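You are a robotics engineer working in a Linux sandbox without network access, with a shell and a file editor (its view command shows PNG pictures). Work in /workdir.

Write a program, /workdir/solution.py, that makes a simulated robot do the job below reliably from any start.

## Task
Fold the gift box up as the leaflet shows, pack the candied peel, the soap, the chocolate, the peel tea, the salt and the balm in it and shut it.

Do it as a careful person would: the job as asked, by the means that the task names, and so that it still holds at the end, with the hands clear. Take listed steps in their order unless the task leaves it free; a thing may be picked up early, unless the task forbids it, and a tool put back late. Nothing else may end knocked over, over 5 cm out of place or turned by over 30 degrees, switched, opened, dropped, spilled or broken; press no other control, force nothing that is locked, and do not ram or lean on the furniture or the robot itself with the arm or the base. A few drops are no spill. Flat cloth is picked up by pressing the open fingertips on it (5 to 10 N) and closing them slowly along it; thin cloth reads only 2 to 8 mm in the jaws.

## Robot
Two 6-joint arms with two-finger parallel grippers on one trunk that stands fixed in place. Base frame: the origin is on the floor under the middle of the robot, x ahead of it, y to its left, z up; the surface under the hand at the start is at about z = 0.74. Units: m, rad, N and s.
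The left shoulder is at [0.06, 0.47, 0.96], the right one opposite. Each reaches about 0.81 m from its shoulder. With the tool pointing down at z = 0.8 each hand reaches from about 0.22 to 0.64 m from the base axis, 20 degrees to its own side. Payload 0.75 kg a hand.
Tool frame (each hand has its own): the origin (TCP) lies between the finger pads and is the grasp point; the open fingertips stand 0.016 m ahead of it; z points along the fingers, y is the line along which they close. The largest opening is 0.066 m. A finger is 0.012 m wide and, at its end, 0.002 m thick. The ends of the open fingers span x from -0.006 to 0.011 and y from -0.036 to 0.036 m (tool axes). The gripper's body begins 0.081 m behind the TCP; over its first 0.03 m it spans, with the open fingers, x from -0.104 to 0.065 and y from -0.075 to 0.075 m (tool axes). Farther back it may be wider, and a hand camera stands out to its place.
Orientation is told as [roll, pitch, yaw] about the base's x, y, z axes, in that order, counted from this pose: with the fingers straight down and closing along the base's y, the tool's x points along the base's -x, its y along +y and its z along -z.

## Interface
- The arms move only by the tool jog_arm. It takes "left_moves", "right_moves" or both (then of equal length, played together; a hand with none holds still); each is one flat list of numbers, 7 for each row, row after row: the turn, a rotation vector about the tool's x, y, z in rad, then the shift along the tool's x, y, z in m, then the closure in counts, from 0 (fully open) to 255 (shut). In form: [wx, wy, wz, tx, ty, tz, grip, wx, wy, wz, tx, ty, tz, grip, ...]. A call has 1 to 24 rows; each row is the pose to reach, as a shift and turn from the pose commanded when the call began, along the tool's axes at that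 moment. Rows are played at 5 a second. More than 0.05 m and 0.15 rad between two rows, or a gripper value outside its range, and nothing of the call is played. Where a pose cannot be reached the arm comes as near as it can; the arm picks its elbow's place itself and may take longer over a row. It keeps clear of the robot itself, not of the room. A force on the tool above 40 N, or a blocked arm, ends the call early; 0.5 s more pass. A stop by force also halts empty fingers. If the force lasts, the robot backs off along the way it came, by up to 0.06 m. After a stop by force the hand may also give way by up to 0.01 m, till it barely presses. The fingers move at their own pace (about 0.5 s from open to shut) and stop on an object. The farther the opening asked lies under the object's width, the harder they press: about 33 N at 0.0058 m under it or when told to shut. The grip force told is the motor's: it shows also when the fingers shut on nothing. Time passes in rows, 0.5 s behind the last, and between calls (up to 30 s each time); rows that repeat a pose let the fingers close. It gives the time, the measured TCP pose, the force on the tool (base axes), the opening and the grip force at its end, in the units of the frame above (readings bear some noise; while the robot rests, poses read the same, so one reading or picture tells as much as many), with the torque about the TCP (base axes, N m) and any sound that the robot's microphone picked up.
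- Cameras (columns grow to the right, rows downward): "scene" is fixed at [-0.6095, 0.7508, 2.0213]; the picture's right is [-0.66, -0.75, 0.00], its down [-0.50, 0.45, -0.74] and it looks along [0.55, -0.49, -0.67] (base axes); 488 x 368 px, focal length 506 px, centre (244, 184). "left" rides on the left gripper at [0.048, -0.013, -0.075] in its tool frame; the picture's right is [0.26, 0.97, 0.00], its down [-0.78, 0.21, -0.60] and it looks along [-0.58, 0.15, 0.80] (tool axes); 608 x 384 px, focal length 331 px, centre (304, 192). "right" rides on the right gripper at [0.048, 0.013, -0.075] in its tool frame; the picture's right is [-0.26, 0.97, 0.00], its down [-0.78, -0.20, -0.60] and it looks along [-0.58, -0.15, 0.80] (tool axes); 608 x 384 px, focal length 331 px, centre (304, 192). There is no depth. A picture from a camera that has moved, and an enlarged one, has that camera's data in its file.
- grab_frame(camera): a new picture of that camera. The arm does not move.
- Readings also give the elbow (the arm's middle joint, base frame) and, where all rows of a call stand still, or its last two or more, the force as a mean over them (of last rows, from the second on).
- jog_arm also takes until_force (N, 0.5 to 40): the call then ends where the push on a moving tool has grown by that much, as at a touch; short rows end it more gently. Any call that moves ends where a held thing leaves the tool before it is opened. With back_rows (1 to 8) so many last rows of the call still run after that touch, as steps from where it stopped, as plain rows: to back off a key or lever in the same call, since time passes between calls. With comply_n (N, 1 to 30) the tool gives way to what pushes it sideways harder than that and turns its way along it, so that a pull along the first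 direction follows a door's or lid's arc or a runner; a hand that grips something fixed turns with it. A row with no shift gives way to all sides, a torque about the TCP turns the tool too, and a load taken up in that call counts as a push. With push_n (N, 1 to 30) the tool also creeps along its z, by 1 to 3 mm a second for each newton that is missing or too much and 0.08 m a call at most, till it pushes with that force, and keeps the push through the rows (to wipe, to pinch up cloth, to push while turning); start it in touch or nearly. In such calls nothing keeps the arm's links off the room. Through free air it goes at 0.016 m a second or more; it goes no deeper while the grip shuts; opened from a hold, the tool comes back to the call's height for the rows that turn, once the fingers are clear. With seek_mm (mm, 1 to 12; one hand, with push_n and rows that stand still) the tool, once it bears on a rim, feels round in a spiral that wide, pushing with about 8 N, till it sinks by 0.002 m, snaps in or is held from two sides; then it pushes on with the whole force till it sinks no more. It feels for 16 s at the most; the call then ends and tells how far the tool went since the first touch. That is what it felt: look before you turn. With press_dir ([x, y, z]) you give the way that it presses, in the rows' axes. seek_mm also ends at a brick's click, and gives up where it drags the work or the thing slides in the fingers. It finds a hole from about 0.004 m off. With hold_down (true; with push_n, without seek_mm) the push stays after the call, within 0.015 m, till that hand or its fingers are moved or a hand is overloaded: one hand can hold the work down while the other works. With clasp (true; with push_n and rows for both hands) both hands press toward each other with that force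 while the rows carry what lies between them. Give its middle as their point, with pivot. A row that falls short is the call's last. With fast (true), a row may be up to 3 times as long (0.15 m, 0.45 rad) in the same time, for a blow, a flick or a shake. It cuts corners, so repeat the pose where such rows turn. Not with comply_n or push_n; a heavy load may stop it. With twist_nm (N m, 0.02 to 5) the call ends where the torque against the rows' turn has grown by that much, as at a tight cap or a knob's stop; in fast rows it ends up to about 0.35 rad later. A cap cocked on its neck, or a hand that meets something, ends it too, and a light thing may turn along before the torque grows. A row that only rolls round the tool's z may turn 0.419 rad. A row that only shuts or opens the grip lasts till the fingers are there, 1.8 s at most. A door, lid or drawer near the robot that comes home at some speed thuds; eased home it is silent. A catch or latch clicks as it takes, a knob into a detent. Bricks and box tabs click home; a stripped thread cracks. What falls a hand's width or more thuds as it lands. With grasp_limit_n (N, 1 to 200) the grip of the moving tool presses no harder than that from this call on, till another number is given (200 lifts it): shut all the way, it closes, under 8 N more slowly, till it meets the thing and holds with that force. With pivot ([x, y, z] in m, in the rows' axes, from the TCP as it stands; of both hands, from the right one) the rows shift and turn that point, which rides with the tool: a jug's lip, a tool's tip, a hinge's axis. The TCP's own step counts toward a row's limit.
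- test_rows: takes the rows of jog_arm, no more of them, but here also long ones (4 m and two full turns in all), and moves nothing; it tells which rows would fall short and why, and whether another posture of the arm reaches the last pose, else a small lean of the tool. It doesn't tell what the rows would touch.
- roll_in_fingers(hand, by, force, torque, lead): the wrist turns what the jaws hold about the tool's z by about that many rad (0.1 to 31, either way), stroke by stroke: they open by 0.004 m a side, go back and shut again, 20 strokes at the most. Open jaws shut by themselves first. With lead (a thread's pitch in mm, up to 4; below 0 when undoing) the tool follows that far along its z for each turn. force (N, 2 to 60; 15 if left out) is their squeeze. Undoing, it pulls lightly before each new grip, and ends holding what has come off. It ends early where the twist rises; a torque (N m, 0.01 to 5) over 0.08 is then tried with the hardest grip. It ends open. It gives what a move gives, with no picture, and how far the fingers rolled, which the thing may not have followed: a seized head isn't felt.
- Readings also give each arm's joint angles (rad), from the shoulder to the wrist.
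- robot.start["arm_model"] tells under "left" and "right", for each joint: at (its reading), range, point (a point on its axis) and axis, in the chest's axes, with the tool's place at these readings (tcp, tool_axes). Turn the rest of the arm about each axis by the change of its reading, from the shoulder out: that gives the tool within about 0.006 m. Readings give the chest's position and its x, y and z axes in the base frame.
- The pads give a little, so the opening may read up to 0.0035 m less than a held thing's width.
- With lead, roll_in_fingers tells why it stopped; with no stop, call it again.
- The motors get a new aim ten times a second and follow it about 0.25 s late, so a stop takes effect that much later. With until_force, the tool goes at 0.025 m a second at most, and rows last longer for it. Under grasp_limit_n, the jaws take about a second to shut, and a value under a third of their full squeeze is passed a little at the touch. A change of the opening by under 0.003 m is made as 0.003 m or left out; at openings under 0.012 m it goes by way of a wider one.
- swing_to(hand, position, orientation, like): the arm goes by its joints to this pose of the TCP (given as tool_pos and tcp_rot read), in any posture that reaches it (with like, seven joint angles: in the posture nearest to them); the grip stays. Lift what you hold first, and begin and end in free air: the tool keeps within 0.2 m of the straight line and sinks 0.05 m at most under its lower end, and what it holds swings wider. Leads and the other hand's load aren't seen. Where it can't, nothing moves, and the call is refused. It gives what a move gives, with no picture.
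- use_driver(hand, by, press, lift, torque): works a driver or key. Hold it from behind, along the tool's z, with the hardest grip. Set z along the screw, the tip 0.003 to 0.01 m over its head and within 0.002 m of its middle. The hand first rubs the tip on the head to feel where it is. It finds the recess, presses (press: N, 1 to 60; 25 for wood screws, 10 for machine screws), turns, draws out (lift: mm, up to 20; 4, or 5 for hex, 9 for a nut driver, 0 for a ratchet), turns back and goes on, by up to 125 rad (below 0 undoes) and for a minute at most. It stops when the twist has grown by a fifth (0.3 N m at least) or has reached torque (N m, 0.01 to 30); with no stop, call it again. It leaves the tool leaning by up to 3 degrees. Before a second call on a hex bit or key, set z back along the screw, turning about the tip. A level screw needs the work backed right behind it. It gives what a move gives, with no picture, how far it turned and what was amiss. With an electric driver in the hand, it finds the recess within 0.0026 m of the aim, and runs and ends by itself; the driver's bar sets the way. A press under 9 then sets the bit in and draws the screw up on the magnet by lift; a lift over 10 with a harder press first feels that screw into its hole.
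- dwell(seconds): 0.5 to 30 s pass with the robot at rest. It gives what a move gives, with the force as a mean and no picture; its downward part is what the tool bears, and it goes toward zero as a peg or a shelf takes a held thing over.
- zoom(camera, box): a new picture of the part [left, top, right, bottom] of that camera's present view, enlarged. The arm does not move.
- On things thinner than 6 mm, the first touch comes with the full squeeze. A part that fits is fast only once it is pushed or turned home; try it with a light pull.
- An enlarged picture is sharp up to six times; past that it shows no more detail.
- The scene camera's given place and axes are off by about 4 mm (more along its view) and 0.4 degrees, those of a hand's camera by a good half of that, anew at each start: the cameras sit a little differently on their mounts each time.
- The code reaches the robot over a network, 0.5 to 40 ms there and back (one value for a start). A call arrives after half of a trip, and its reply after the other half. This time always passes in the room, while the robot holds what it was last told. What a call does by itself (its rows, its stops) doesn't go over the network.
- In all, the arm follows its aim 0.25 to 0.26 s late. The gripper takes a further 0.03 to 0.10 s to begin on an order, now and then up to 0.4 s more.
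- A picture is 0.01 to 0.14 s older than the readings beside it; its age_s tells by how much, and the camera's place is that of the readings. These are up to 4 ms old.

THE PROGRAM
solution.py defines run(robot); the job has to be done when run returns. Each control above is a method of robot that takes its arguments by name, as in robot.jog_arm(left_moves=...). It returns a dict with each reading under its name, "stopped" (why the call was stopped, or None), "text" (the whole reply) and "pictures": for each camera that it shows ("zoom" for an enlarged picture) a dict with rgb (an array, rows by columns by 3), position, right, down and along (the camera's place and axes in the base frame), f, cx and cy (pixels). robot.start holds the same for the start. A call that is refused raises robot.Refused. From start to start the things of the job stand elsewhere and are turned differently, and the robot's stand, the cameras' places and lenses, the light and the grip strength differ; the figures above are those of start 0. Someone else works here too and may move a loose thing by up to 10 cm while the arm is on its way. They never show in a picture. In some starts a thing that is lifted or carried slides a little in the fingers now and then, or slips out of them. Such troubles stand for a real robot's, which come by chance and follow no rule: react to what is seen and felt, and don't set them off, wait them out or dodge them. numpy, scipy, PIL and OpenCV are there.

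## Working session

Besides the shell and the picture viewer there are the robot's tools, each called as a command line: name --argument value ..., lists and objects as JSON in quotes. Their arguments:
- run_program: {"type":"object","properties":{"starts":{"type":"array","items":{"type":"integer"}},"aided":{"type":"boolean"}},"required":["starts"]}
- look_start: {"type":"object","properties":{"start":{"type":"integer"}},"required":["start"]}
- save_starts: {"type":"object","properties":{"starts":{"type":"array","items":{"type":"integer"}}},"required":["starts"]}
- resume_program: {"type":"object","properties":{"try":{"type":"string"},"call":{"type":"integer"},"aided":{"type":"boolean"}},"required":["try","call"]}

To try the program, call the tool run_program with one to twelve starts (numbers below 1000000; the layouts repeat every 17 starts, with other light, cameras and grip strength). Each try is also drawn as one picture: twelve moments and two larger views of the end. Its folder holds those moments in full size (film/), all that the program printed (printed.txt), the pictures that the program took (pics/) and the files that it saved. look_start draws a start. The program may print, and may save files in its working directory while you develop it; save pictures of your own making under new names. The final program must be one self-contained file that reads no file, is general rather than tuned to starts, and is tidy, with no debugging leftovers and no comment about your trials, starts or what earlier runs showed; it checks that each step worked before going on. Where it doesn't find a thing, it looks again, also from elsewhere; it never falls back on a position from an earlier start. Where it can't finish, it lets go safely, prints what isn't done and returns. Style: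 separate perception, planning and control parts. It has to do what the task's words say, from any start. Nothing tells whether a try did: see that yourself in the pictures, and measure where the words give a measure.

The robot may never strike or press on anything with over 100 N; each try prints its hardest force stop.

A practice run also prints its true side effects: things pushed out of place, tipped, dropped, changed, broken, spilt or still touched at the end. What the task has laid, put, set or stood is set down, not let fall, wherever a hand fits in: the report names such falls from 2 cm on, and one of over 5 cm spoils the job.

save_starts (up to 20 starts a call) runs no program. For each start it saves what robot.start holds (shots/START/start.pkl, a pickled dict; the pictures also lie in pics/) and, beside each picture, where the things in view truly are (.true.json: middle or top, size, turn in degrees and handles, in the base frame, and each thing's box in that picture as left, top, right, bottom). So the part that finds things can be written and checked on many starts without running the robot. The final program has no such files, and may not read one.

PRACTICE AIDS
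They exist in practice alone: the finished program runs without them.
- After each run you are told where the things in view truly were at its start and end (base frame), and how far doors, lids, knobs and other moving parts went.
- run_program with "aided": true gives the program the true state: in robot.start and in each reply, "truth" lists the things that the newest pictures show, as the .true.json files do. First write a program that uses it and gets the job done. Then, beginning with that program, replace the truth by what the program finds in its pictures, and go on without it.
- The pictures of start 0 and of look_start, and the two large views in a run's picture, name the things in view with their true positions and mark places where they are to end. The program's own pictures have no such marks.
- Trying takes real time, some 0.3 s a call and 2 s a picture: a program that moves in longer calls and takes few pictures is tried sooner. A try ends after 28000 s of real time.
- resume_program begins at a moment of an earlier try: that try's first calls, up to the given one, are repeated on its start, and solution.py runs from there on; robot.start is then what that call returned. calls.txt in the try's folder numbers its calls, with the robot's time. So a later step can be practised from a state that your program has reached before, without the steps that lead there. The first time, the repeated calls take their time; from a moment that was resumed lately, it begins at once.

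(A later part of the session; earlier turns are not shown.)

run_program --starts '[100,101,102,103,104,105,106,110]' --aided true

```text
start 100: the program ran to its end; ended at 806 s after 653 calls; force stops 0; side effects: gift candied was dropped, not set down; candied peel was let fall 7 cm into its place; picture: runs/088_start100/film.png
truly, at the start (base frame, m): gift box middle [0.409, 0.053, 0.741], turned -34.0 degrees; candied peel middle [0.326, -0.24, 0.749], turned -54.0 degrees; gift box inside top [0.41, 0.054, 0.743], turned -34.0 degrees; soap middle [0.411, -0.225, 0.749], turned -84.0 degrees; chocolate middle [0.552, -0.191, 0.748], turned -80.0 degrees; peel tea middle [0.384, -0.332, 0.749], turned -71.0 degrees; salt middle [0.457, -0.362, 0.749], turned -79.0 degrees; balm middle [0.539, -0.351, 0.748], turned -91.0 degrees; gift box left front ear middle [0.246, 0.033, 0.741], turned to -0.0 degrees (shut 90.0, open 0.0); gift box front wall middle [0.347, -0.038, 0.741], turned to -0.0 degrees (shut 90.0, open 0.0); gift box wall top middle [0.33, -0.063, 0.741], turned to -0.0 degrees (shut 90.0, open 0.0); gift box inner wall middle [0.313, -0.088, 0.741], turned to -0.0 degrees (shut 90.0, open 0.0); gift box left side middle [0.306, 0.122, 0.741], turned to 0.0 degrees (shut 90.0, open 0.0); gift box right front ear middle [0.451, -0.106, 0.741], turned to -0.0 degrees (shut 90.0, open 0.0); gift box right side middle [0.511, -0.017, 0.741], turned to 0.0 degrees (shut 90.0, open 0.0); gift box left back ear middle [0.366, 0.211, 0.741], turned to 0.0 degrees (shut 90.0, open 0.0)
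truly, at the end (base frame, m): gift box middle [0.409, 0.053, 0.741], turned -34.0 degrees; candied peel middle [0.292, -0.181, 0.749], turned -56.0 degrees; gift box inside top [0.41, 0.054, 0.743], turned -34.0 degrees; gift box inner wall middle [0.313, -0.088, 0.741], turned to -0.0 degrees (shut 90.0, open 0.0); gift box wall top middle [0.33, -0.063, 0.741], turned to -0.0 degrees (shut 90.0, open 0.0); gift box front wall middle [0.347, -0.038, 0.741], turned to -0.0 degrees (shut 90.0, open 0.0); gift box right front ear middle [0.451, -0.106, 0.741], turned to -0.0 degrees (shut 90.0, open 0.0); gift box left front ear middle [0.246, 0.033, 0.741], turned to -0.0 degrees (shut 90.0, open 0.0); gift box left lid wing middle [0.437, 0.296, 0.741], turned to 0.0 degrees (shut 90.0, open 0.0); gift box left back ear middle [0.366, 0.211, 0.741], turned to 0.0 degrees (shut 90.0, open 0.0); gift box right side middle [0.511, -0.017, 0.741], turned to 0.0 degrees (shut 90.0, open 0.0); gift box left side middle [0.306, 0.122, 0.741], turned to 0.0 degrees (shut 90.0, open 0.0); gift box lid middle [0.528, 0.229, 0.741], turned to 0.0 degrees (shut 90.0, open 0.0); gift box lid flap middle [0.584, 0.312, 0.741], turned to 0.0 degrees (shut 90.0, open 0.0); gift box back wall middle [0.47, 0.143, 0.741], turned to -0.0 degrees (shut 90.0, open 0.0); gift box right back ear middle [0.572, 0.072, 0.741], turned to 0.0 degrees (shut 90.0, open 0.0)
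truly, parts that move: gift box left front ear turns from 90 (shut) to 0 (open) degrees: -0 at the start, -0 to -0 on the way, -0 at the end; gift box front wall turns from 90 (shut) to 0 (open) degrees: -0 at the start, -0 to -0 on the way, -0 at the end; gift box wall top turns from 90 (shut) to 0 (open) degrees: -0 at the start, -0 to -0 on the way, -0 at the end; gift box inner wall turns from 90 (shut) to 0 (open) degrees: -0 at the start, -0 to -0 on the way, -0 at the end; gift box left side turns from 90 (shut) to 0 (open) degrees: 0 at the start, 0 to 0 on the way, 0 at the end; gift box right front ear turns from 90 (shut) to 0 (open) degrees: -0 at the start, -0 to -0 on the way, -0 at the end; gift box right side turns from 90 (shut) to 0 (open) degrees: 0 at the start, 0 to 0 on the way, 0 at the end; gift box left back ear turns from 90 (shut) to 0 (open) degrees: 0 at the start, 0 to 0 on the way, 0 at the end
0.97 | box [0.409, 0.053, 0.741] y-34 t0 
[172] MISSED the right hand cannot reach [0.4 0.  0.8]: (412.6,55.6,-33.8)  sh=0.98 | box [0.409, 0.053, 0.741] y-34 t0 
[195] MISSED the candied peel is not in the fingers: (412.8,55.4,-33.8)  sh=0.98 | box [0.409, 0.053, 0.741] y-34 t0 
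[217] MISSED the right hand cannot reach [0.4 0.  0.8]: (412.6,55.3,-33.8)  sh=0.97 | box [0.409, 0.053, 0.741] y-34 t0 
[248] MISSED the right hand cannot reach [0.4 0.  0.8]: (412.7,55.3,-33.8)  sh=0.98 | box [0.409, 0.053, 0.741] y-34 t0 
[276] MISSED the right hand cannot reach [0.4 0.  0.8]: (412.6,55.5,-33.8)  sh=0.97 | box [0.409, 0.053, 0.741] y-34 t0 
[297] MISSED the right hand cannot reach [0.4 0.  0.8]: (412.5,55.6,-33.8)  sh=0.98 | box [0.409, 0.053, 0.741] y-34 t0 
[325] MISSED the right hand cannot reach [0.4 0.  0.8]: (412.7,55.3,-33.8)  sh=0.97 | box [0.409, 0.053, 0.741] y-34 t0 
[349] MISSED the right hand cannot reach [0.4 0.  0.8]: (412.8,55.4,-33.8)  sh=0.99 | box [0.409, 0.053, 0.741] y-34 t0 
[373] MISSED the right hand cannot reach [0.4 0.  0.8]: (412.7,55.6,-33.8)  sh=0.97 | box [0.409, 0.053, 0.741] y-34 t0 
[402] MISSED the right hand cannot reach [0.4 0.  0.8]: (412.7,55.6,-33.8)  sh=0.97 | box [0.409, 0.053, 0.741] y-34 t0 
[425] MISSED the right hand cannot reach [0.4 0.  0.8]: (412.6,55.3,-33.8)  sh=0.99 | box [0.409, 0.053, 0.741] y-34 t0 
[450] MISSED the right hand cannot reach [0.4 0.  0.8]: (412.5,55.4,-33.8)  sh=0.97 | box [0.409, 0.053, 0.741] y-34 t0 
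[482] MISSED the right hand cannot reach [0.4 0.  0.8]: (412.5,55.4,-33.8)  sh=0.97 | box [0.409, 0.053, 0.741] y-34 t0 
[504] MISSED the right hand cannot reach [0.4 0.  0.8]: (412.6,55.4,-33.8)  sh=0.97 | box [0.409, 0.053, 0.741] y-34 t0 
[529] MISSED the right hand cannot reach [0.4 0.  0.8]: (412.6,55.3,-33.8)  sh=0.97 | box [0.409, 0.053, 0.741] y-34 t0 
[554] MISSED the right hand cannot reach [0.4 0.  0.8]: (412.5,55.6,-33.8)  sh=0.96 | box [0.409, 0.053, 0.741] y-34 t0 
[574] MISSED the right hand cannot reach [0.4 0.  0.8]: (412.4,55.3,-33.8)  sh=0.97 | box [0.409, 0.053, 0.741] y-34 t0 
[599] MISSED the right hand cannot reach [0.4 0.  0.8]: (412.7,55.6,-33.8)  sh=0.98 | box [0.409, 0.053, 0.741] y-34 t0 
[629] MISSED the right hand cannot reach [0.4 0.  0.8]: (412.6,55.7,-33.8)  sh=0.98 | box [0.409, 0.053, 0.741] y-34 t0 
[651] MISSED the right hand cannot reach [0.4 0.  0.8]: (412.4,55.3,-33.8)  sh=0.97 | box [0.409, 0.053, 0.741] y-34 t0 
FAILED 653 not all gifts could be packed

start 101: the program ran to its end; ended at 785 s after 695 calls; force stops 0; side effects: gift candied was dropped, not set down; candied peel was let fall 7 cm into its place; picture: runs/088_start101/film.png
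truly, at the start (base frame, m): gift box middle [0.45, 0.056, 0.741], turned -10.0 degrees; candied peel middle [0.372, -0.277, 0.749], turned -108.0 degrees; gift box inside top [0.45, 0.058, 0.743], turned -10.0 degrees; soap middle [0.462, -0.286, 0.749], turned -101.0 degrees; chocolate middle [0.545, -0.204, 0.748], turned -91.0 degrees; peel tea middle [0.298, -0.327, 0.749], turned -92.0 degrees; salt middle [0.442, -0.394, 0.749], turned -105.0 degrees; balm middle [0.617, -0.294, 0.748], turned -106.0 degrees; gift box left front ear middle [0.309, -0.028, 0.741], turned to -0.0 degrees (shut 90.0, open 0.0); gift box left side middle [0.328, 0.077, 0.741], turned to 0.0 degrees (shut 90.0, open 0.0); gift box front wall middle [0.431, -0.052, 0.741], turned to -0.0 degrees (shut 90.0, open 0.0); gift box wall top middle [0.426, -0.082, 0.741], turned to -0.0 degrees (shut 90.0, open 0.0); gift box inner wall middle [0.42, -0.112, 0.741], turned to -0.0 degrees (shut 90.0, open 0.0); gift box left back ear middle [0.347, 0.183, 0.741], turned to 0.0 degrees (shut 90.0, open 0.0); gift box back wall middle [0.469, 0.164, 0.741], turned to -0.0 degrees (shut 90.0, open 0.0); gift box right front ear middle [0.553, -0.072, 0.741], turned to -0.0 degrees (shut 90.0, open 0.0)
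truly, at the end (base frame, m): gift box middle [0.45, 0.056, 0.741], turned -10.0 degrees; candied peel middle [0.369, -0.254, 0.749], turned -111.0 degrees; gift box inside top [0.45, 0.058, 0.743], turned -10.0 degrees; soap middle [0.462, -0.286, 0.749], turned -101.0 degrees; chocolate middle [0.545, -0.204, 0.748], turned -91.0 degrees; peel tea middle [0.298, -0.327, 0.749], turned -92.0 degrees; salt middle [0.442, -0.394, 0.749], turned -105.0 degrees; balm middle [0.617, -0.294, 0.748], turned -106.0 degrees; gift box inner wall middle [0.42, -0.112, 0.741], turned to -0.0 degrees (shut 90.0, open 0.0); gift box wall top middle [0.426, -0.082, 0.741], turned to -0.0 degrees (shut 90.0, open 0.0); gift box front wall middle [0.431, -0.052, 0.741], turned to -0.0 degrees (shut 90.0, open 0.0); gift box left lid wing middle [0.376, 0.289, 0.741], turned to 0.0 degrees (shut 90.0, open 0.0); gift box left front ear middle [0.309, -0.028, 0.741], turned to -0.0 degrees (shut 90.0, open 0.0); gift box right front ear middle [0.553, -0.072, 0.741], turned to -0.0 degrees (shut 90.0, open 0.0); gift box lid flap middle [0.504, 0.364, 0.741], turned to 0.0 degrees (shut 90.0, open 0.0); gift box left back ear middle [0.347, 0.183, 0.741], turned to 0.0 degrees (shut 90.0, open 0.0)
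truly, parts that move: gift box left front ear turns from 90 (shut) to 0 (open) degrees: -0 at the start, -0 to -0 on the way, -0 at the end; gift box left side turns from 90 (shut) to 0 (open) degrees: 0 at the start, 0 to 0 on the way, 0 at the end; gift box front wall turns from 90 (shut) to 0 (open) degrees: -0 at the start, -0 to -0 on the way, -0 at the end; gift box wall top turns from 90 (shut) to 0 (open) degrees: -0 at the start, -0 to -0 on the way, -0 at the end; gift box inner wall turns from 90 (shut) to 0 (open) degrees: -0 at the start, -0 to -0 on the way, -0 at the end; gift box left back ear turns from 90 (shut) to 0 (open) degrees: 0 at the start, 0 to 0 on the way, 0 at the end; gift box back wall turns from 90 (shut) to 0 (open) degrees: -0 at the start, -0 to -0 on the way, -0 at the end; gift box right front ear turns from 90 (shut) to 0 (open) degrees: -0 at the start, -0 to -0 on the way, -0 at the end
2,53.6,-10.6)  sh=0.99 | box [0.45, 0.056, 0.741] y-10 t0 
[186] MISSED the right hand cannot reach [0.5 0.  0.8]: (451.3,53.9,-10.6)  sh=1.00 | box [0.45, 0.056, 0.741] y-10 t0 
[206] MISSED the right hand cannot reach [0.5 0.  0.8]: (451.1,53.8,-10.6)  sh=0.99 | box [0.45, 0.056, 0.741] y-10 t0 
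[235] MISSED the right hand cannot reach [0.5 0.  0.8]: (451.2,54.1,-10.6)  sh=1.00 | box [0.45, 0.056, 0.741] y-10 t0 
[268] MISSED the right hand cannot reach [0.5 0.  0.8]: (451.0,53.7,-10.6)  sh=0.98 | box [0.45, 0.056, 0.741] y-10 t0 
[293] MISSED the right hand cannot reach [0.5 0.  0.8]: (451.1,53.9,-10.6)  sh=0.99 | box [0.45, 0.056, 0.741] y-10 t0 
[321] MISSED the right hand cannot reach [0.5 0.  0.8]: (451.2,53.6,-10.6)  sh=0.99 | box [0.45, 0.056, 0.741] y-10 t0 
[351] MISSED the right hand cannot reach [0.5 0.  0.8]: (451.2,53.8,-10.6)  sh=0.99 | box [0.45, 0.056, 0.741] y-10 t0 
[370] MISSED the right hand cannot reach [0.5 0.  0.8]: (451.0,53.9,-10.6)  sh=1.00 | box [0.45, 0.056, 0.741] y-10 t0 
[397] MISSED the right hand cannot reach [0.5 0.  0.8]: (451.0,53.5,-10.6)  sh=1.00 | box [0.45, 0.056, 0.741] y-10 t0 
[427] MISSED the right hand cannot reach [0.5 0.  0.8]: (451.0,53.7,-10.6)  sh=0.99 | box [0.45, 0.056, 0.741] y-10 t0 
[449] MISSED the right hand cannot reach [0.5 0.  0.8]: (451.0,53.8,-10.6)  sh=0.99 | box [0.45, 0.056, 0.741] y-10 t0 
[476] MISSED the right hand cannot reach [0.5 0.  0.8]: (451.1,53.8,-10.6)  sh=1.00 | box [0.45, 0.056, 0.741] y-10 t0 
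[506] MISSED the right hand cannot reach [0.5 0.  0.8]: (451.0,53.7,-10.6)  sh=1.00 | box [0.45, 0.056, 0.741] y-10 t0 
[525] MISSED the right hand cannot reach [0.5 0.  0.8]: (451.0,53.7,-10.6)  sh=0.99 | box [0.45, 0.056, 0.741] y-10 t0 
[553] MISSED the right hand cannot reach [0.5 0.  0.8]: (451.0,53.8,-10.6)  sh=0.99 | box [0.45, 0.056, 0.741] y-10 t0 
[587] MISSED the right hand cannot reach [0.5 0.  0.8]: (450.9,53.8,-10.6)  sh=1.00 | box [0.45, 0.056, 0.741] y-10 t0 
[610] MISSED the right hand cannot reach [0.5 0.  0.8]: (451.0,53.8,-10.6)  sh=0.99 | box [0.45, 0.056, 0.741] y-10 t0 
[638] MISSED the right hand cannot reach [0.5 0.  0.8]: (451.1,53.8,-10.6)  sh=0.99 | box [0.45, 0.056, 0.741] y-10 t0 
[672] MISSED the right hand cannot reach [0.5 0.  0.8]: (451.4,53.7,-10.6)  sh=0.98 | box [0.45, 0.056, 0.741] y-10 t0 
[693] MISSED the right hand cannot reach [0.5 0.  0.8]: (451.0,53.8,-10.6)  sh=0.99 | box [0.45, 0.056, 0.741] y-10 t0 
FAILED 695 not all gifts could be packed

start 102: the program ran to its end; ended at 790 s after 665 calls; force stops 0; side effects: gift candied was dropped, not set down; candied peel was let fall 7 cm into its place; picture: runs/088_start102/film.png
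truly, at the start (base frame, m): gift box middle [0.389, 0.055, 0.741], turned 5.0 degrees; candied peel middle [0.307, -0.25, 0.749], turned -78.0 degrees; gift box inside top [0.389, 0.056, 0.743], turned 5.0 degrees; soap middle [0.458, -0.26, 0.749], turned -114.0 degrees; peel tea middle [0.346, -0.36, 0.749], turned -88.0 degrees; salt middle [0.421, -0.405, 0.749], turned -118.0 degrees; balm middle [0.502, -0.364, 0.748], turned -120.0 degrees; gift box left side middle [0.265, 0.044, 0.741], turned to -0.0 degrees (shut 90.0, open 0.0); gift box left front ear middle [0.274, -0.063, 0.741], turned to -0.0 degrees (shut 90.0, open 0.0); gift box front wall middle [0.398, -0.054, 0.741], turned to -0.0 degrees (shut 90.0, open 0.0); gift box left back ear middle [0.256, 0.151, 0.741], turned to 0.0 degrees (shut 90.0, open 0.0); gift box wall top middle [0.401, -0.085, 0.741], turned to -0.0 degrees (shut 90.0, open 0.0); gift box inner wall middle [0.403, -0.115, 0.741], turned to -0.0 degrees (shut 90.0, open 0.0); gift box back wall middle [0.38, 0.163, 0.741], turned to -0.0 degrees (shut 90.0, open 0.0); gift box right side middle [0.512, 0.065, 0.741], turned to 0.0 degrees (shut 90.0, open 0.0); gift box right front ear middle [0.521, -0.042, 0.741], turned to -0.0 degrees (shut 90.0, open 0.0)
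truly, at the end (base frame, m): gift box middle [0.389, 0.055, 0.741], turned 5.0 degrees; candied peel middle [0.336, -0.237, 0.749], turned -84.0 degrees; gift box inside top [0.389, 0.056, 0.743], turned 5.0 degrees; soap middle [0.458, -0.26, 0.749], turned -114.0 degrees; chocolate middle [0.572, -0.211, 0.748], turned -71.0 degrees; peel tea middle [0.346, -0.36, 0.749], turned -88.0 degrees; salt middle [0.421, -0.405, 0.749], turned -118.0 degrees; balm middle [0.502, -0.364, 0.748], turned -120.0 degrees; gift box inner wall middle [0.403, -0.115, 0.741], turned to -0.0 degrees (shut 90.0, open 0.0); gift box wall top middle [0.401, -0.085, 0.741], turned to -0.0 degrees (shut 90.0, open 0.0); gift box left front ear middle [0.274, -0.063, 0.741], turned to -0.0 degrees (shut 90.0, open 0.0); gift box front wall middle [0.398, -0.054, 0.741], turned to -0.0 degrees (shut 90.0, open 0.0); gift box lid flap middle [0.362, 0.366, 0.741], turned to 0.0 degrees (shut 90.0, open 0.0); gift box lid middle [0.371, 0.267, 0.741], turned to 0.0 degrees (shut 90.0, open 0.0); gift box left lid wing middle [0.258, 0.261, 0.741], turned to 0.0 degrees (shut 90.0, open 0.0); gift box right lid wing middle [0.483, 0.28, 0.741], turned to 0.0 degrees (shut 90.0, open 0.0)
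truly, parts that move: gift box left side turns from 90 (shut) to 0 (open) degrees: -0 at the start, -0 to -0 on the way, -0 at the end; gift box left front ear turns from 90 (shut) to 0 (open) degrees: -0 at the start, -0 to -0 on the way, -0 at the end; gift box front wall turns from 90 (shut) to 0 (open) degrees: -0 at the start, -0 to -0 on the way, -0 at the end; gift box left back ear turns from 90 (shut) to 0 (open) degrees: 0 at the start, 0 to 0 on the way, 0 at the end; gift box wall top turns from 90 (shut) to 0 (open) degrees: -0 at the start, -0 to -0 on the way, -0 at the end; gift box inner wall turns from 90 (shut) to 0 (open) degrees: -0 at the start, -0 to -0 on the way, -0 at the end; gift box back wall turns from 90 (shut) to 0 (open) degrees: -0 at the start, -0 to -0 on the way, -0 at the end; gift box right side turns from 90 (shut) to 0 (open) degrees: 0 at the start, 0 to 0 on the way, 0 at the end
 
[145] MISSED the right hand cannot reach [0.4 0.  0.8]: (384.2,49.8,4.5)  sh=0.99 | box [0.389, 0.055, 0.741] y5 t0 
[172] MISSED the right hand cannot reach [0.4 0.  0.8]: (384.0,50.0,4.5)  sh=0.98 | box [0.389, 0.055, 0.741] y5 t0 
[198] MISSED the right hand cannot reach [0.4 0.  0.8]: (384.1,49.7,4.5)  sh=0.98 | box [0.389, 0.055, 0.741] y5 t0 
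[225] MISSED the right hand cannot reach [0.4 0.  0.8]: (384.3,49.8,4.4)  sh=0.99 | box [0.389, 0.055, 0.741] y5 t0 
[258] MISSED the right hand cannot reach [0.4 0.  0.8]: (384.0,49.9,4.4)  sh=1.00 | box [0.389, 0.055, 0.741] y5 t0 
[281] MISSED the right hand cannot reach [0.4 0.  0.8]: (384.1,49.9,4.5)  sh=0.99 | box [0.389, 0.055, 0.741] y5 t0 
[304] MISSED the right hand cannot reach [0.4 0.  0.8]: (384.2,49.7,4.5)  sh=0.99 | box [0.389, 0.055, 0.741] y5 t0 
[333] MISSED the right hand cannot reach [0.4 0.  0.8]: (384.2,49.9,4.4)  sh=0.98 | box [0.389, 0.055, 0.741] y5 t0 
[358] MISSED the right hand cannot reach [0.4 0.  0.8]: (384.0,49.7,4.4)  sh=0.98 | box [0.389, 0.055, 0.741] y5 t0 
[380] MISSED the right hand cannot reach [0.4 0.  0.8]: (384.0,49.8,4.4)  sh=0.99 | box [0.389, 0.055, 0.741] y5 t0 
[409] MISSED the right hand cannot reach [0.4 0.  0.8]: (384.2,49.7,4.4)  sh=0.98 | box [0.389, 0.055, 0.741] y5 t0 
[437] MISSED the right hand cannot reach [0.4 0.  0.8]: (384.1,49.8,4.5)  sh=0.99 | box [0.389, 0.055, 0.741] y5 t0 
[458] MISSED the right hand cannot reach [0.4 0.  0.8]: (384.2,50.1,4.4)  sh=0.99 | box [0.389, 0.055, 0.741] y5 t0 
[488] MISSED the right hand cannot reach [0.4 0.  0.8]: (384.2,49.8,4.5)  sh=0.99 | box [0.389, 0.055, 0.741] y5 t0 
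[513] MISSED the right hand cannot reach [0.4 0.  0.8]: (384.0,50.1,4.4)  sh=0.99 | box [0.389, 0.055, 0.741] y5 t0 
[536] MISSED the right hand cannot reach [0.4 0.  0.8]: (384.1,49.8,4.4)  sh=0.99 | box [0.389, 0.055, 0.741] y5 t0 
[564] MISSED the right hand cannot reach [0.4 0.  0.8]: (383.8,50.0,4.4)  sh=0.99 | box [0.389, 0.055, 0.741] y5 t0 
[587] MISSED the right hand cannot reach [0.4 0.  0.8]: (384.1,49.9,4.4)  sh=1.00 | box [0.389, 0.055, 0.741] y5 t0 
[615] MISSED the right hand cannot reach [0.4 0.  0.8]: (383.9,49.9,4.5)  sh=0.98 | box [0.389, 0.055, 0.741] y5 t0 
[641] MISSED the right hand cannot reach [0.4 0.  0.8]: (384.0,50.1,4.5)  sh=0.99 | box [0.389, 0.055, 0.741] y5 t0 
[663] MISSED the right hand cannot reach [0.4 0.  0.8]: (383.9,49.9,4.5)  sh=0.99 | box [0.389, 0.055, 0.741] y5 t0 
FAILED 665 not all gifts could be packed

start 103: the program ran to its end; ended at 752 s after 648 calls; force stops 0; side effects: gift candied was dropped, not set down; candied peel was let fall 7 cm into its place; picture: runs/088_start103/film.png
truly, at the start (base frame, m): gift box middle [0.421, 0.021, 0.741], turned 11.0 degrees; candied peel middle [0.346, -0.233, 0.749], turned -97.0 degrees; gift box inside top [0.421, 0.022, 0.743], turned 11.0 degrees; soap middle [0.449, -0.249, 0.749], turned -114.0 degrees; chocolate middle [0.554, -0.25, 0.748], turned -62.0 degrees; peel tea middle [0.351, -0.367, 0.749], turned -64.0 degrees; salt middle [0.451, -0.364, 0.749], turned -63.0 degrees; balm middle [0.546, -0.335, 0.748], turned -86.0 degrees; gift box left side middle [0.299, -0.003, 0.741], turned to 0.0 degrees (shut 90.0, open 0.0); gift box left front ear middle [0.32, -0.109, 0.741], turned to -0.0 degrees (shut 90.0, open 0.0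); gift box left back ear middle [0.279, 0.103, 0.741], turned to 0.0 degrees (shut 90.0, open 0.0); gift box front wall middle [0.442, -0.087, 0.741], turned to -0.0 degrees (shut 90.0, open 0.0); gift box wall top middle [0.448, -0.117, 0.741], turned to -0.0 degrees (shut 90.0, open 0.0); gift box back wall middle [0.4, 0.128, 0.741], turned to -0.0 degrees (shut 90.0, open 0.0); gift box inner wall middle [0.453, -0.147, 0.741], turned to -0.0 degrees (shut 90.0, open 0.0); gift box left lid wing middle [0.269, 0.212, 0.741], turned to 0.0 degrees (shut 90.0, open 0.0)
truly, at the end (base frame, m): gift box middle [0.421, 0.021, 0.741], turned 11.0 degrees; candied peel middle [0.291, -0.172, 0.749], turned -91.0 degrees; gift box inside top [0.421, 0.022, 0.743], turned 11.0 degrees; soap middle [0.449, -0.249, 0.749], turned -114.0 degrees; chocolate middle [0.554, -0.25, 0.748], turned -62.0 degrees; peel tea middle [0.351, -0.367, 0.749], turned -64.0 degrees; salt middle [0.451, -0.364, 0.749], turned -63.0 degrees; balm middle [0.546, -0.335, 0.748], turned -86.0 degrees; gift box left front ear middle [0.32, -0.109, 0.741], turned to -0.0 degrees (shut 90.0, open 0.0); gift box inner wall middle [0.453, -0.147, 0.741], turned to -0.0 degrees (shut 90.0, open 0.0); gift box wall top middle [0.448, -0.117, 0.741], turned to -0.0 degrees (shut 90.0, open 0.0); gift box left side middle [0.299, -0.003, 0.741], turned to 0.0 degrees (shut 90.0, open 0.0); gift box front wall middle [0.442, -0.087, 0.741], turned to -0.0 degrees (shut 90.0, open 0.0); gift box lid flap middle [0.362, 0.328, 0.741], turned to 0.0 degrees (shut 90.0, open 0.0); gift box lid middle [0.381, 0.23, 0.741], turned to 0.0 degrees (shut 90.0, open 0.0); gift box left lid wing middle [0.269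, 0.212, 0.741], turned to 0.0 degrees (shut 90.0, open 0.0)
truly, parts that move: gift box left side turns from 90 (shut) to 0 (open) degrees: 0 at the start, 0 to 0 on the way, 0 at the end; gift box left front ear turns from 90 (shut) to 0 (open) degrees: -0 at the start, -0 to -0 on the way, -0 at the end; gift box left back ear turns from 90 (shut) to 0 (open) degrees: 0 at the start, 0 to 0 on the way, 0 at the end; gift box front wall turns from 90 (shut) to 0 (open) degrees: -0 at the start, -0 to -0 on the way, -0 at the end; gift box wall top turns from 90 (shut) to 0 (open) degrees: -0 at the start, -0 to -0 on the way, -0 at the end; gift box back wall turns from 90 (shut) to 0 (open) degrees: -0 at the start, -0 to -0 on the way, -0 at the end; gift box inner wall turns from 90 (shut) to 0 (open) degrees: -0 at the start, -0 to -0 on the way, -0 at the end; gift box left lid wing turns from 90 (shut) to 0 (open) degrees: 0 at the start, 0 to 0 on the way, 0 at the end
ach [0.5 0.  0.8]: (420.5,25.2,11.6)  sh=0.99 | box [0.421, 0.021, 0.741] y11 t0 
[167] MISSED the right hand cannot reach [0.5 0.  0.8]: (420.3,25.0,11.5)  sh=0.99 | box [0.421, 0.021, 0.741] y11 t0 
[193] MISSED the right hand cannot reach [0.5 0.  0.8]: (420.4,25.2,11.5)  sh=1.00 | box [0.421, 0.021, 0.741] y11 t0 
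[217] MISSED the right hand cannot reach [0.5 0.  0.8]: (420.3,25.3,11.5)  sh=1.00 | box [0.421, 0.021, 0.741] y11 t0 
[240] MISSED the right hand cannot reach [0.5 0.  0.8]: (420.3,25.0,11.6)  sh=0.99 | box [0.421, 0.021, 0.741] y11 t0 
[264] MISSED the right hand cannot reach [0.5 0.  0.8]: (420.4,25.1,11.6)  sh=0.99 | box [0.421, 0.021, 0.741] y11 t0 
[288] MISSED the right hand cannot reach [0.5 0.  0.8]: (420.3,25.0,11.6)  sh=0.99 | box [0.421, 0.021, 0.741] y11 t0 
[316] MISSED the right hand cannot reach [0.5 0.  0.8]: (420.4,25.2,11.5)  sh=1.00 | box [0.421, 0.021, 0.741] y11 t0 
[341] MISSED the right hand cannot reach [0.5 0.  0.8]: (420.3,25.2,11.5)  sh=1.00 | box [0.421, 0.021, 0.741] y11 t0 
[367] MISSED the right hand cannot reach [0.5 0.  0.8]: (420.6,25.3,11.5)  sh=0.99 | box [0.421, 0.021, 0.741] y11 t0 
[392] MISSED the right hand cannot reach [0.5 0.  0.8]: (420.5,25.0,11.5)  sh=0.99 | box [0.421, 0.021, 0.741] y11 t0 
[416] MISSED the right hand cannot reach [0.5 0.  0.8]: (420.3,25.2,11.6)  sh=1.00 | box [0.421, 0.021, 0.741] y11 t0 
[444] MISSED the right hand cannot reach [0.5 0.  0.8]: (420.3,25.4,11.5)  sh=1.00 | box [0.421, 0.021, 0.741] y11 t0 
[466] MISSED the right hand cannot reach [0.5 0.  0.8]: (420.4,25.0,11.5)  sh=1.00 | box [0.421, 0.021, 0.741] y11 t0 
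[492] MISSED the right hand cannot reach [0.5 0.  0.8]: (420.4,25.3,11.5)  sh=0.99 | box [0.421, 0.021, 0.741] y11 t0 
[520] MISSED the candied peel is not in the fingers: (420.4,24.8,11.5)  sh=0.99 | box [0.421, 0.021, 0.741] y11 t0 
[548] MISSED the right hand cannot reach [0.5 0.  0.8]: (420.4,25.3,11.6)  sh=1.00 | box [0.421, 0.021, 0.741] y11 t0 
[569] MISSED the right hand cannot reach [0.5 0.  0.8]: (420.2,25.1,11.5)  sh=1.00 | box [0.421, 0.021, 0.741] y11 t0 
[594] MISSED the right hand cannot reach [0.5 0.  0.8]: (420.5,25.1,11.5)  sh=1.00 | box [0.421, 0.021, 0.741] y11 t0 
[621] MISSED the right hand cannot reach [0.5 0.  0.8]: (420.5,25.1,11.6)  sh=0.99 | box [0.421, 0.021, 0.741] y11 t0 
[646] MISSED the right hand cannot reach [0.5 0.  0.8]: (420.4,25.2,11.5)  sh=0.99 | box [0.421, 0.021, 0.741] y11 t0 
FAILED 648 not all gifts could be packed

start 104: the program ran to its end; ended at 780 s after 702 calls; force stops 0; side effects: gift candied was dropped, not set down; candied peel was let fall 7 cm into its place; picture: runs/088_start104/film.png
truly, at the start (base frame, m): gift box middle [0.44, 0.025, 0.741], turned -17.0 degrees; candied peel middle [0.309, -0.199, 0.749], turned -111.0 degrees; gift box inside top [0.44, 0.027, 0.743], turned -17.0 degrees; soap middle [0.463, -0.271, 0.749], turned -102.0 degrees; chocolate middle [0.562, -0.198, 0.748], turned -105.0 degrees; peel tea middle [0.315, -0.298, 0.749], turned -112.0 degrees; salt middle [0.437, -0.386, 0.749], turned -81.0 degrees; balm middle [0.535, -0.369, 0.748], turned -60.0 degrees; gift box left front ear middle [0.29, -0.042, 0.741], turned to -0.0 degrees (shut 90.0, open 0.0); gift box left side middle [0.321, 0.061, 0.741], turned to 0.0 degrees (shut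 90.0, open 0.0); gift box front wall middle [0.409, -0.079, 0.741], turned to -0.0 degrees (shut 90.0, open 0.0); gift box wall top middle [0.4, -0.109, 0.741], turned to -0.0 degrees (shut 90.0, open 0.0); gift box inner wall middle [0.391, -0.138, 0.741], turned to -0.0 degrees (shut 90.0, open 0.0); gift box left back ear middle [0.352, 0.164, 0.741], turned to 0.0 degrees (shut 90.0, open 0.0); gift box back wall middle [0.471, 0.13, 0.741], turned to -0.0 degrees (shut 90.0, open 0.0); gift box right front ear middle [0.528, -0.113, 0.741], turned to -0.0 degrees (shut 90.0, open 0.0)
truly, at the end (base frame, m): gift box middle [0.44, 0.025, 0.741], turned -17.0 degrees; candied peel middle [0.298, -0.175, 0.749], turned -115.0 degrees; gift box inside top [0.44, 0.027, 0.743], turned -17.0 degrees; soap middle [0.463, -0.271, 0.749], turned -102.0 degrees; chocolate middle [0.562, -0.198, 0.748], turned -105.0 degrees; peel tea middle [0.315, -0.298, 0.749], turned -112.0 degrees; salt middle [0.437, -0.386, 0.749], turned -81.0 degrees; balm middle [0.535, -0.369, 0.748], turned -60.0 degrees; gift box inner wall middle [0.391, -0.138, 0.741], turned to -0.0 degrees (shut 90.0, open 0.0); gift box wall top middle [0.4, -0.109, 0.741], turned to -0.0 degrees (shut 90.0, open 0.0); gift box left front ear middle [0.29, -0.042, 0.741], turned to -0.0 degrees (shut 90.0, open 0.0); gift box front wall middle [0.409, -0.079, 0.741], turned to -0.0 degrees (shut 90.0, open 0.0); gift box left lid wing middle [0.393, 0.265, 0.741], turned to 0.0 degrees (shut 90.0, open 0.0); gift box right front ear middle [0.528, -0.113, 0.741], turned to -0.0 degrees (shut 90.0, open 0.0); gift box left side middle [0.321, 0.061, 0.741], turned to 0.0 degrees (shut 90.0, open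 0.0); gift box lid flap middle [0.529, 0.325, 0.741], turned to 0.0 degrees (shut 90.0, open 0.0)
truly, parts that move: gift box left front ear turns from 90 (shut) to 0 (open) degrees: -0 at the start, -0 to -0 on the way, -0 at the end; gift box left side turns from 90 (shut) to 0 (open) degrees: 0 at the start, 0 to 0 on the way, 0 at the end; gift box front wall turns from 90 (shut) to 0 (open) degrees: -0 at the start, -0 to -0 on the way, -0 at the end; gift box wall top turns from 90 (shut) to 0 (open) degrees: -0 at the start, -0 to -0 on the way, -0 at the end; gift box inner wall turns from 90 (shut) to 0 (open) degrees: -0 at the start, -0 to -0 on the way, -0 at the end; gift box left back ear turns from 90 (shut) to 0 (open) degrees: 0 at the start, 0 to 0 on the way, 0 at the end; gift box back wall turns from 90 (shut) to 0 (open) degrees: -0 at the start, -0 to -0 on the way, -0 at the end; gift box right front ear turns from 90 (shut) to 0 (open) degrees: -0 at the start, -0 to -0 on the way, -0 at the end
180] MISSED the right hand cannot reach [ 0.5 -0.   0.8]: (438.2,23.6,-16.8)  sh=0.99 | box [0.44, 0.025, 0.741] y-17 t0 
[204] MISSED the right hand cannot reach [ 0.5 -0.   0.8]: (438.2,23.6,-16.8)  sh=0.99 | box [0.44, 0.025, 0.741] y-17 t0 
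[229] MISSED the right hand cannot reach [ 0.5 -0.   0.8]: (438.2,23.5,-16.8)  sh=0.99 | box [0.44, 0.025, 0.741] y-17 t0 
[258] MISSED the right hand cannot reach [ 0.5 -0.   0.8]: (438.1,23.4,-16.7)  sh=0.99 | box [0.44, 0.025, 0.741] y-17 t0 
[282] MISSED the right hand cannot reach [ 0.5 -0.   0.8]: (438.2,23.3,-16.8)  sh=0.99 | box [0.44, 0.025, 0.741] y-17 t0 
[307] MISSED the right hand cannot reach [ 0.5 -0.   0.8]: (438.3,23.7,-16.8)  sh=0.98 | box [0.44, 0.025, 0.741] y-17 t0 
[337] MISSED the right hand cannot reach [ 0.5 -0.   0.8]: (438.3,23.7,-16.8)  sh=0.99 | box [0.44, 0.025, 0.741] y-17 t0 
[361] MISSED the right hand cannot reach [ 0.5 -0.   0.8]: (438.0,23.6,-16.8)  sh=0.99 | box [0.44, 0.025, 0.741] y-17 t0 
[386] MISSED the right hand cannot reach [ 0.5 -0.   0.8]: (438.1,23.7,-16.8)  sh=0.99 | box [0.44, 0.025, 0.741] y-17 t0 
[417] MISSED the right hand cannot reach [ 0.5 -0.   0.8]: (438.3,23.7,-16.8)  sh=0.98 | box [0.44, 0.025, 0.741] y-17 t0 
[446] MISSED the right hand cannot reach [ 0.5 -0.   0.8]: (438.3,23.7,-16.8)  sh=1.00 | box [0.44, 0.025, 0.741] y-17 t0 
[472] MISSED the right hand cannot reach [ 0.5 -0.   0.8]: (438.1,23.4,-16.7)  sh=0.99 | box [0.44, 0.025, 0.741] y-17 t0 
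[506] MISSED the right hand cannot reach [ 0.5 -0.   0.8]: (438.1,23.4,-16.8)  sh=0.99 | box [0.44, 0.025, 0.741] y-17 t0 
[532] MISSED the right hand cannot reach [ 0.5 -0.   0.8]: (438.2,23.5,-16.8)  sh=1.00 | box [0.44, 0.025, 0.741] y-17 t0 
[555] MISSED the right hand cannot reach [ 0.5 -0.   0.8]: (438.1,23.6,-16.8)  sh=1.00 | box [0.44, 0.025, 0.741] y-17 t0 
[584] MISSED the right hand cannot reach [ 0.5 -0.   0.8]: (438.1,23.6,-16.8)  sh=1.00 | box [0.44, 0.025, 0.741] y-17 t0 
[615] MISSED the right hand cannot reach [ 0.5 -0.   0.8]: (438.2,23.8,-16.8)  sh=1.00 | box [0.44, 0.025, 0.741] y-17 t0 
[643] MISSED the right hand cannot reach [ 0.5 -0.   0.8]: (438.1,23.7,-16.8)  sh=0.98 | box [0.44, 0.025, 0.741] y-17 t0 
[671] MISSED the right hand cannot reach [ 0.5 -0.   0.8]: (438.3,23.5,-16.8)  sh=1.00 | box [0.44, 0.025, 0.741] y-17 t0 
[700] MISSED the right hand cannot reach [ 0.5 -0.   0.8]: (438.3,23.7,-16.8)  sh=1.00 | box [0.44, 0.025, 0.741] y-17 t0 
FAILED 702 not all gifts could be packed

start 105: the program ran to its end; ended at 793 s after 707 calls; force stops 0; side effects: gift candied was dropped, not set down; candied peel was let fall 7 cm into its place; picture: runs/088_start105/film.png
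truly, at the start (base frame, m): gift box middle [0.419, 0.076, 0.741], turned -19.0 degrees; candied peel middle [0.336, -0.234, 0.749], turned -115.0 degrees; gift box inside top [0.42, 0.078, 0.743], turned -19.0 degrees; soap middle [0.477, -0.219, 0.749], turned -124.0 degrees; chocolate middle [0.555, -0.181, 0.748], turned -68.0 degrees; peel tea middle [0.368, -0.338, 0.749], turned -103.0 degrees; salt middle [0.475, -0.369, 0.749], turned -107.0 degrees; balm middle [0.556, -0.395, 0.748], turned -84.0 degrees; gift box left front ear middle [0.267, 0.015, 0.741], turned to -0.0 degrees (shut 90.0, open 0.0); gift box wall top middle [0.374, -0.056, 0.741], turned to -0.0 degrees (shut 90.0, open 0.0); gift box front wall middle [0.384, -0.027, 0.741], turned to -0.0 degrees (shut 90.0, open 0.0); gift box inner wall middle [0.364, -0.085, 0.741], turned to -0.0 degrees (shut 90.0, open 0.0); gift box left side middle [0.302, 0.117, 0.741], turned to 0.0 degrees (shut 90.0, open 0.0); gift box right front ear middle [0.501, -0.066, 0.741], turned to -0.0 degrees (shut 90.0, open 0.0); gift box left back ear middle [0.337, 0.219, 0.741], turned to 0.0 degrees (shut 90.0, open 0.0); gift box right side middle [0.537, 0.036, 0.741], turned to 0.0 degrees (shut 90.0, open 0.0)
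truly, at the end (base frame, m): gift box middle [0.419, 0.076, 0.741], turned -19.0 degrees; candied peel middle [0.316, -0.152, 0.749], turned -116.0 degrees; gift box inside top [0.42, 0.078, 0.743], turned -19.0 degrees; soap middle [0.477, -0.219, 0.749], turned -124.0 degrees; chocolate middle [0.555, -0.181, 0.748], turned -68.0 degrees; salt middle [0.475, -0.369, 0.749], turned -107.0 degrees; balm middle [0.556, -0.395, 0.748], turned -84.0 degrees; gift box inner wall middle [0.364, -0.085, 0.741], turned to -0.0 degrees (shut 90.0, open 0.0); gift box wall top middle [0.374, -0.056, 0.741], turned to -0.0 degrees (shut 90.0, open 0.0); gift box front wall middle [0.384, -0.027, 0.741], turned to -0.0 degrees (shut 90.0, open 0.0); gift box left front ear middle [0.267, 0.015, 0.741], turned to -0.0 degrees (shut 90.0, open 0.0); gift box right front ear middle [0.501, -0.066, 0.741], turned to -0.0 degrees (shut 90.0, open 0.0); gift box left lid wing middle [0.383, 0.318, 0.741], turned to 0.0 degrees (shut 90.0, open 0.0); gift box left back ear middle [0.337, 0.219, 0.741], turned to 0.0 degrees (shut 90.0, open 0.0); gift box left side middle [0.302, 0.117, 0.741], turned to 0.0 degrees (shut 90.0, open 0.0); gift box lid middle [0.489, 0.278, 0.741], turned to 0.0 degrees (shut 90.0, open 0.0)
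truly, parts that move: gift box left front ear turns from 90 (shut) to 0 (open) degrees: -0 at the start, -0 to -0 on the way, -0 at the end; gift box wall top turns from 90 (shut) to 0 (open) degrees: -0 at the start, -0 to -0 on the way, -0 at the end; gift box front wall turns from 90 (shut) to 0 (open) degrees: -0 at the start, -0 to -0 on the way, -0 at the end; gift box inner wall turns from 90 (shut) to 0 (open) degrees: -0 at the start, -0 to -0 on the way, -0 at the end; gift box left side turns from 90 (shut) to 0 (open) degrees: 0 at the start, 0 to 0 on the way, 0 at the end; gift box right front ear turns from 90 (shut) to 0 (open) degrees: -0 at the start, -0 to -0 on the way, -0 at the end; gift box left back ear turns from 90 (shut) to 0 (open) degrees: 0 at the start, 0 to 0 on the way, 0 at the end; gift box right side turns from 90 (shut) to 0 (open) degrees: 0 at the start, 0 to 0 on the way, 0 at the end
 | box [0.419, 0.076, 0.741] y-19 t0 
[181] MISSED the right hand cannot reach [0.5 0.  0.8]: (422.2,75.1,-19.4)  sh=1.00 | box [0.419, 0.076, 0.741] y-19 t0 
[208] MISSED the right hand cannot reach [0.5 0.  0.8]: (422.2,75.1,-19.4)  sh=0.99 | box [0.419, 0.076, 0.741] y-19 t0 
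[233] MISSED the right hand cannot reach [0.5 0.  0.8]: (422.0,75.2,-19.4)  sh=1.00 | box [0.419, 0.076, 0.741] y-19 t0 
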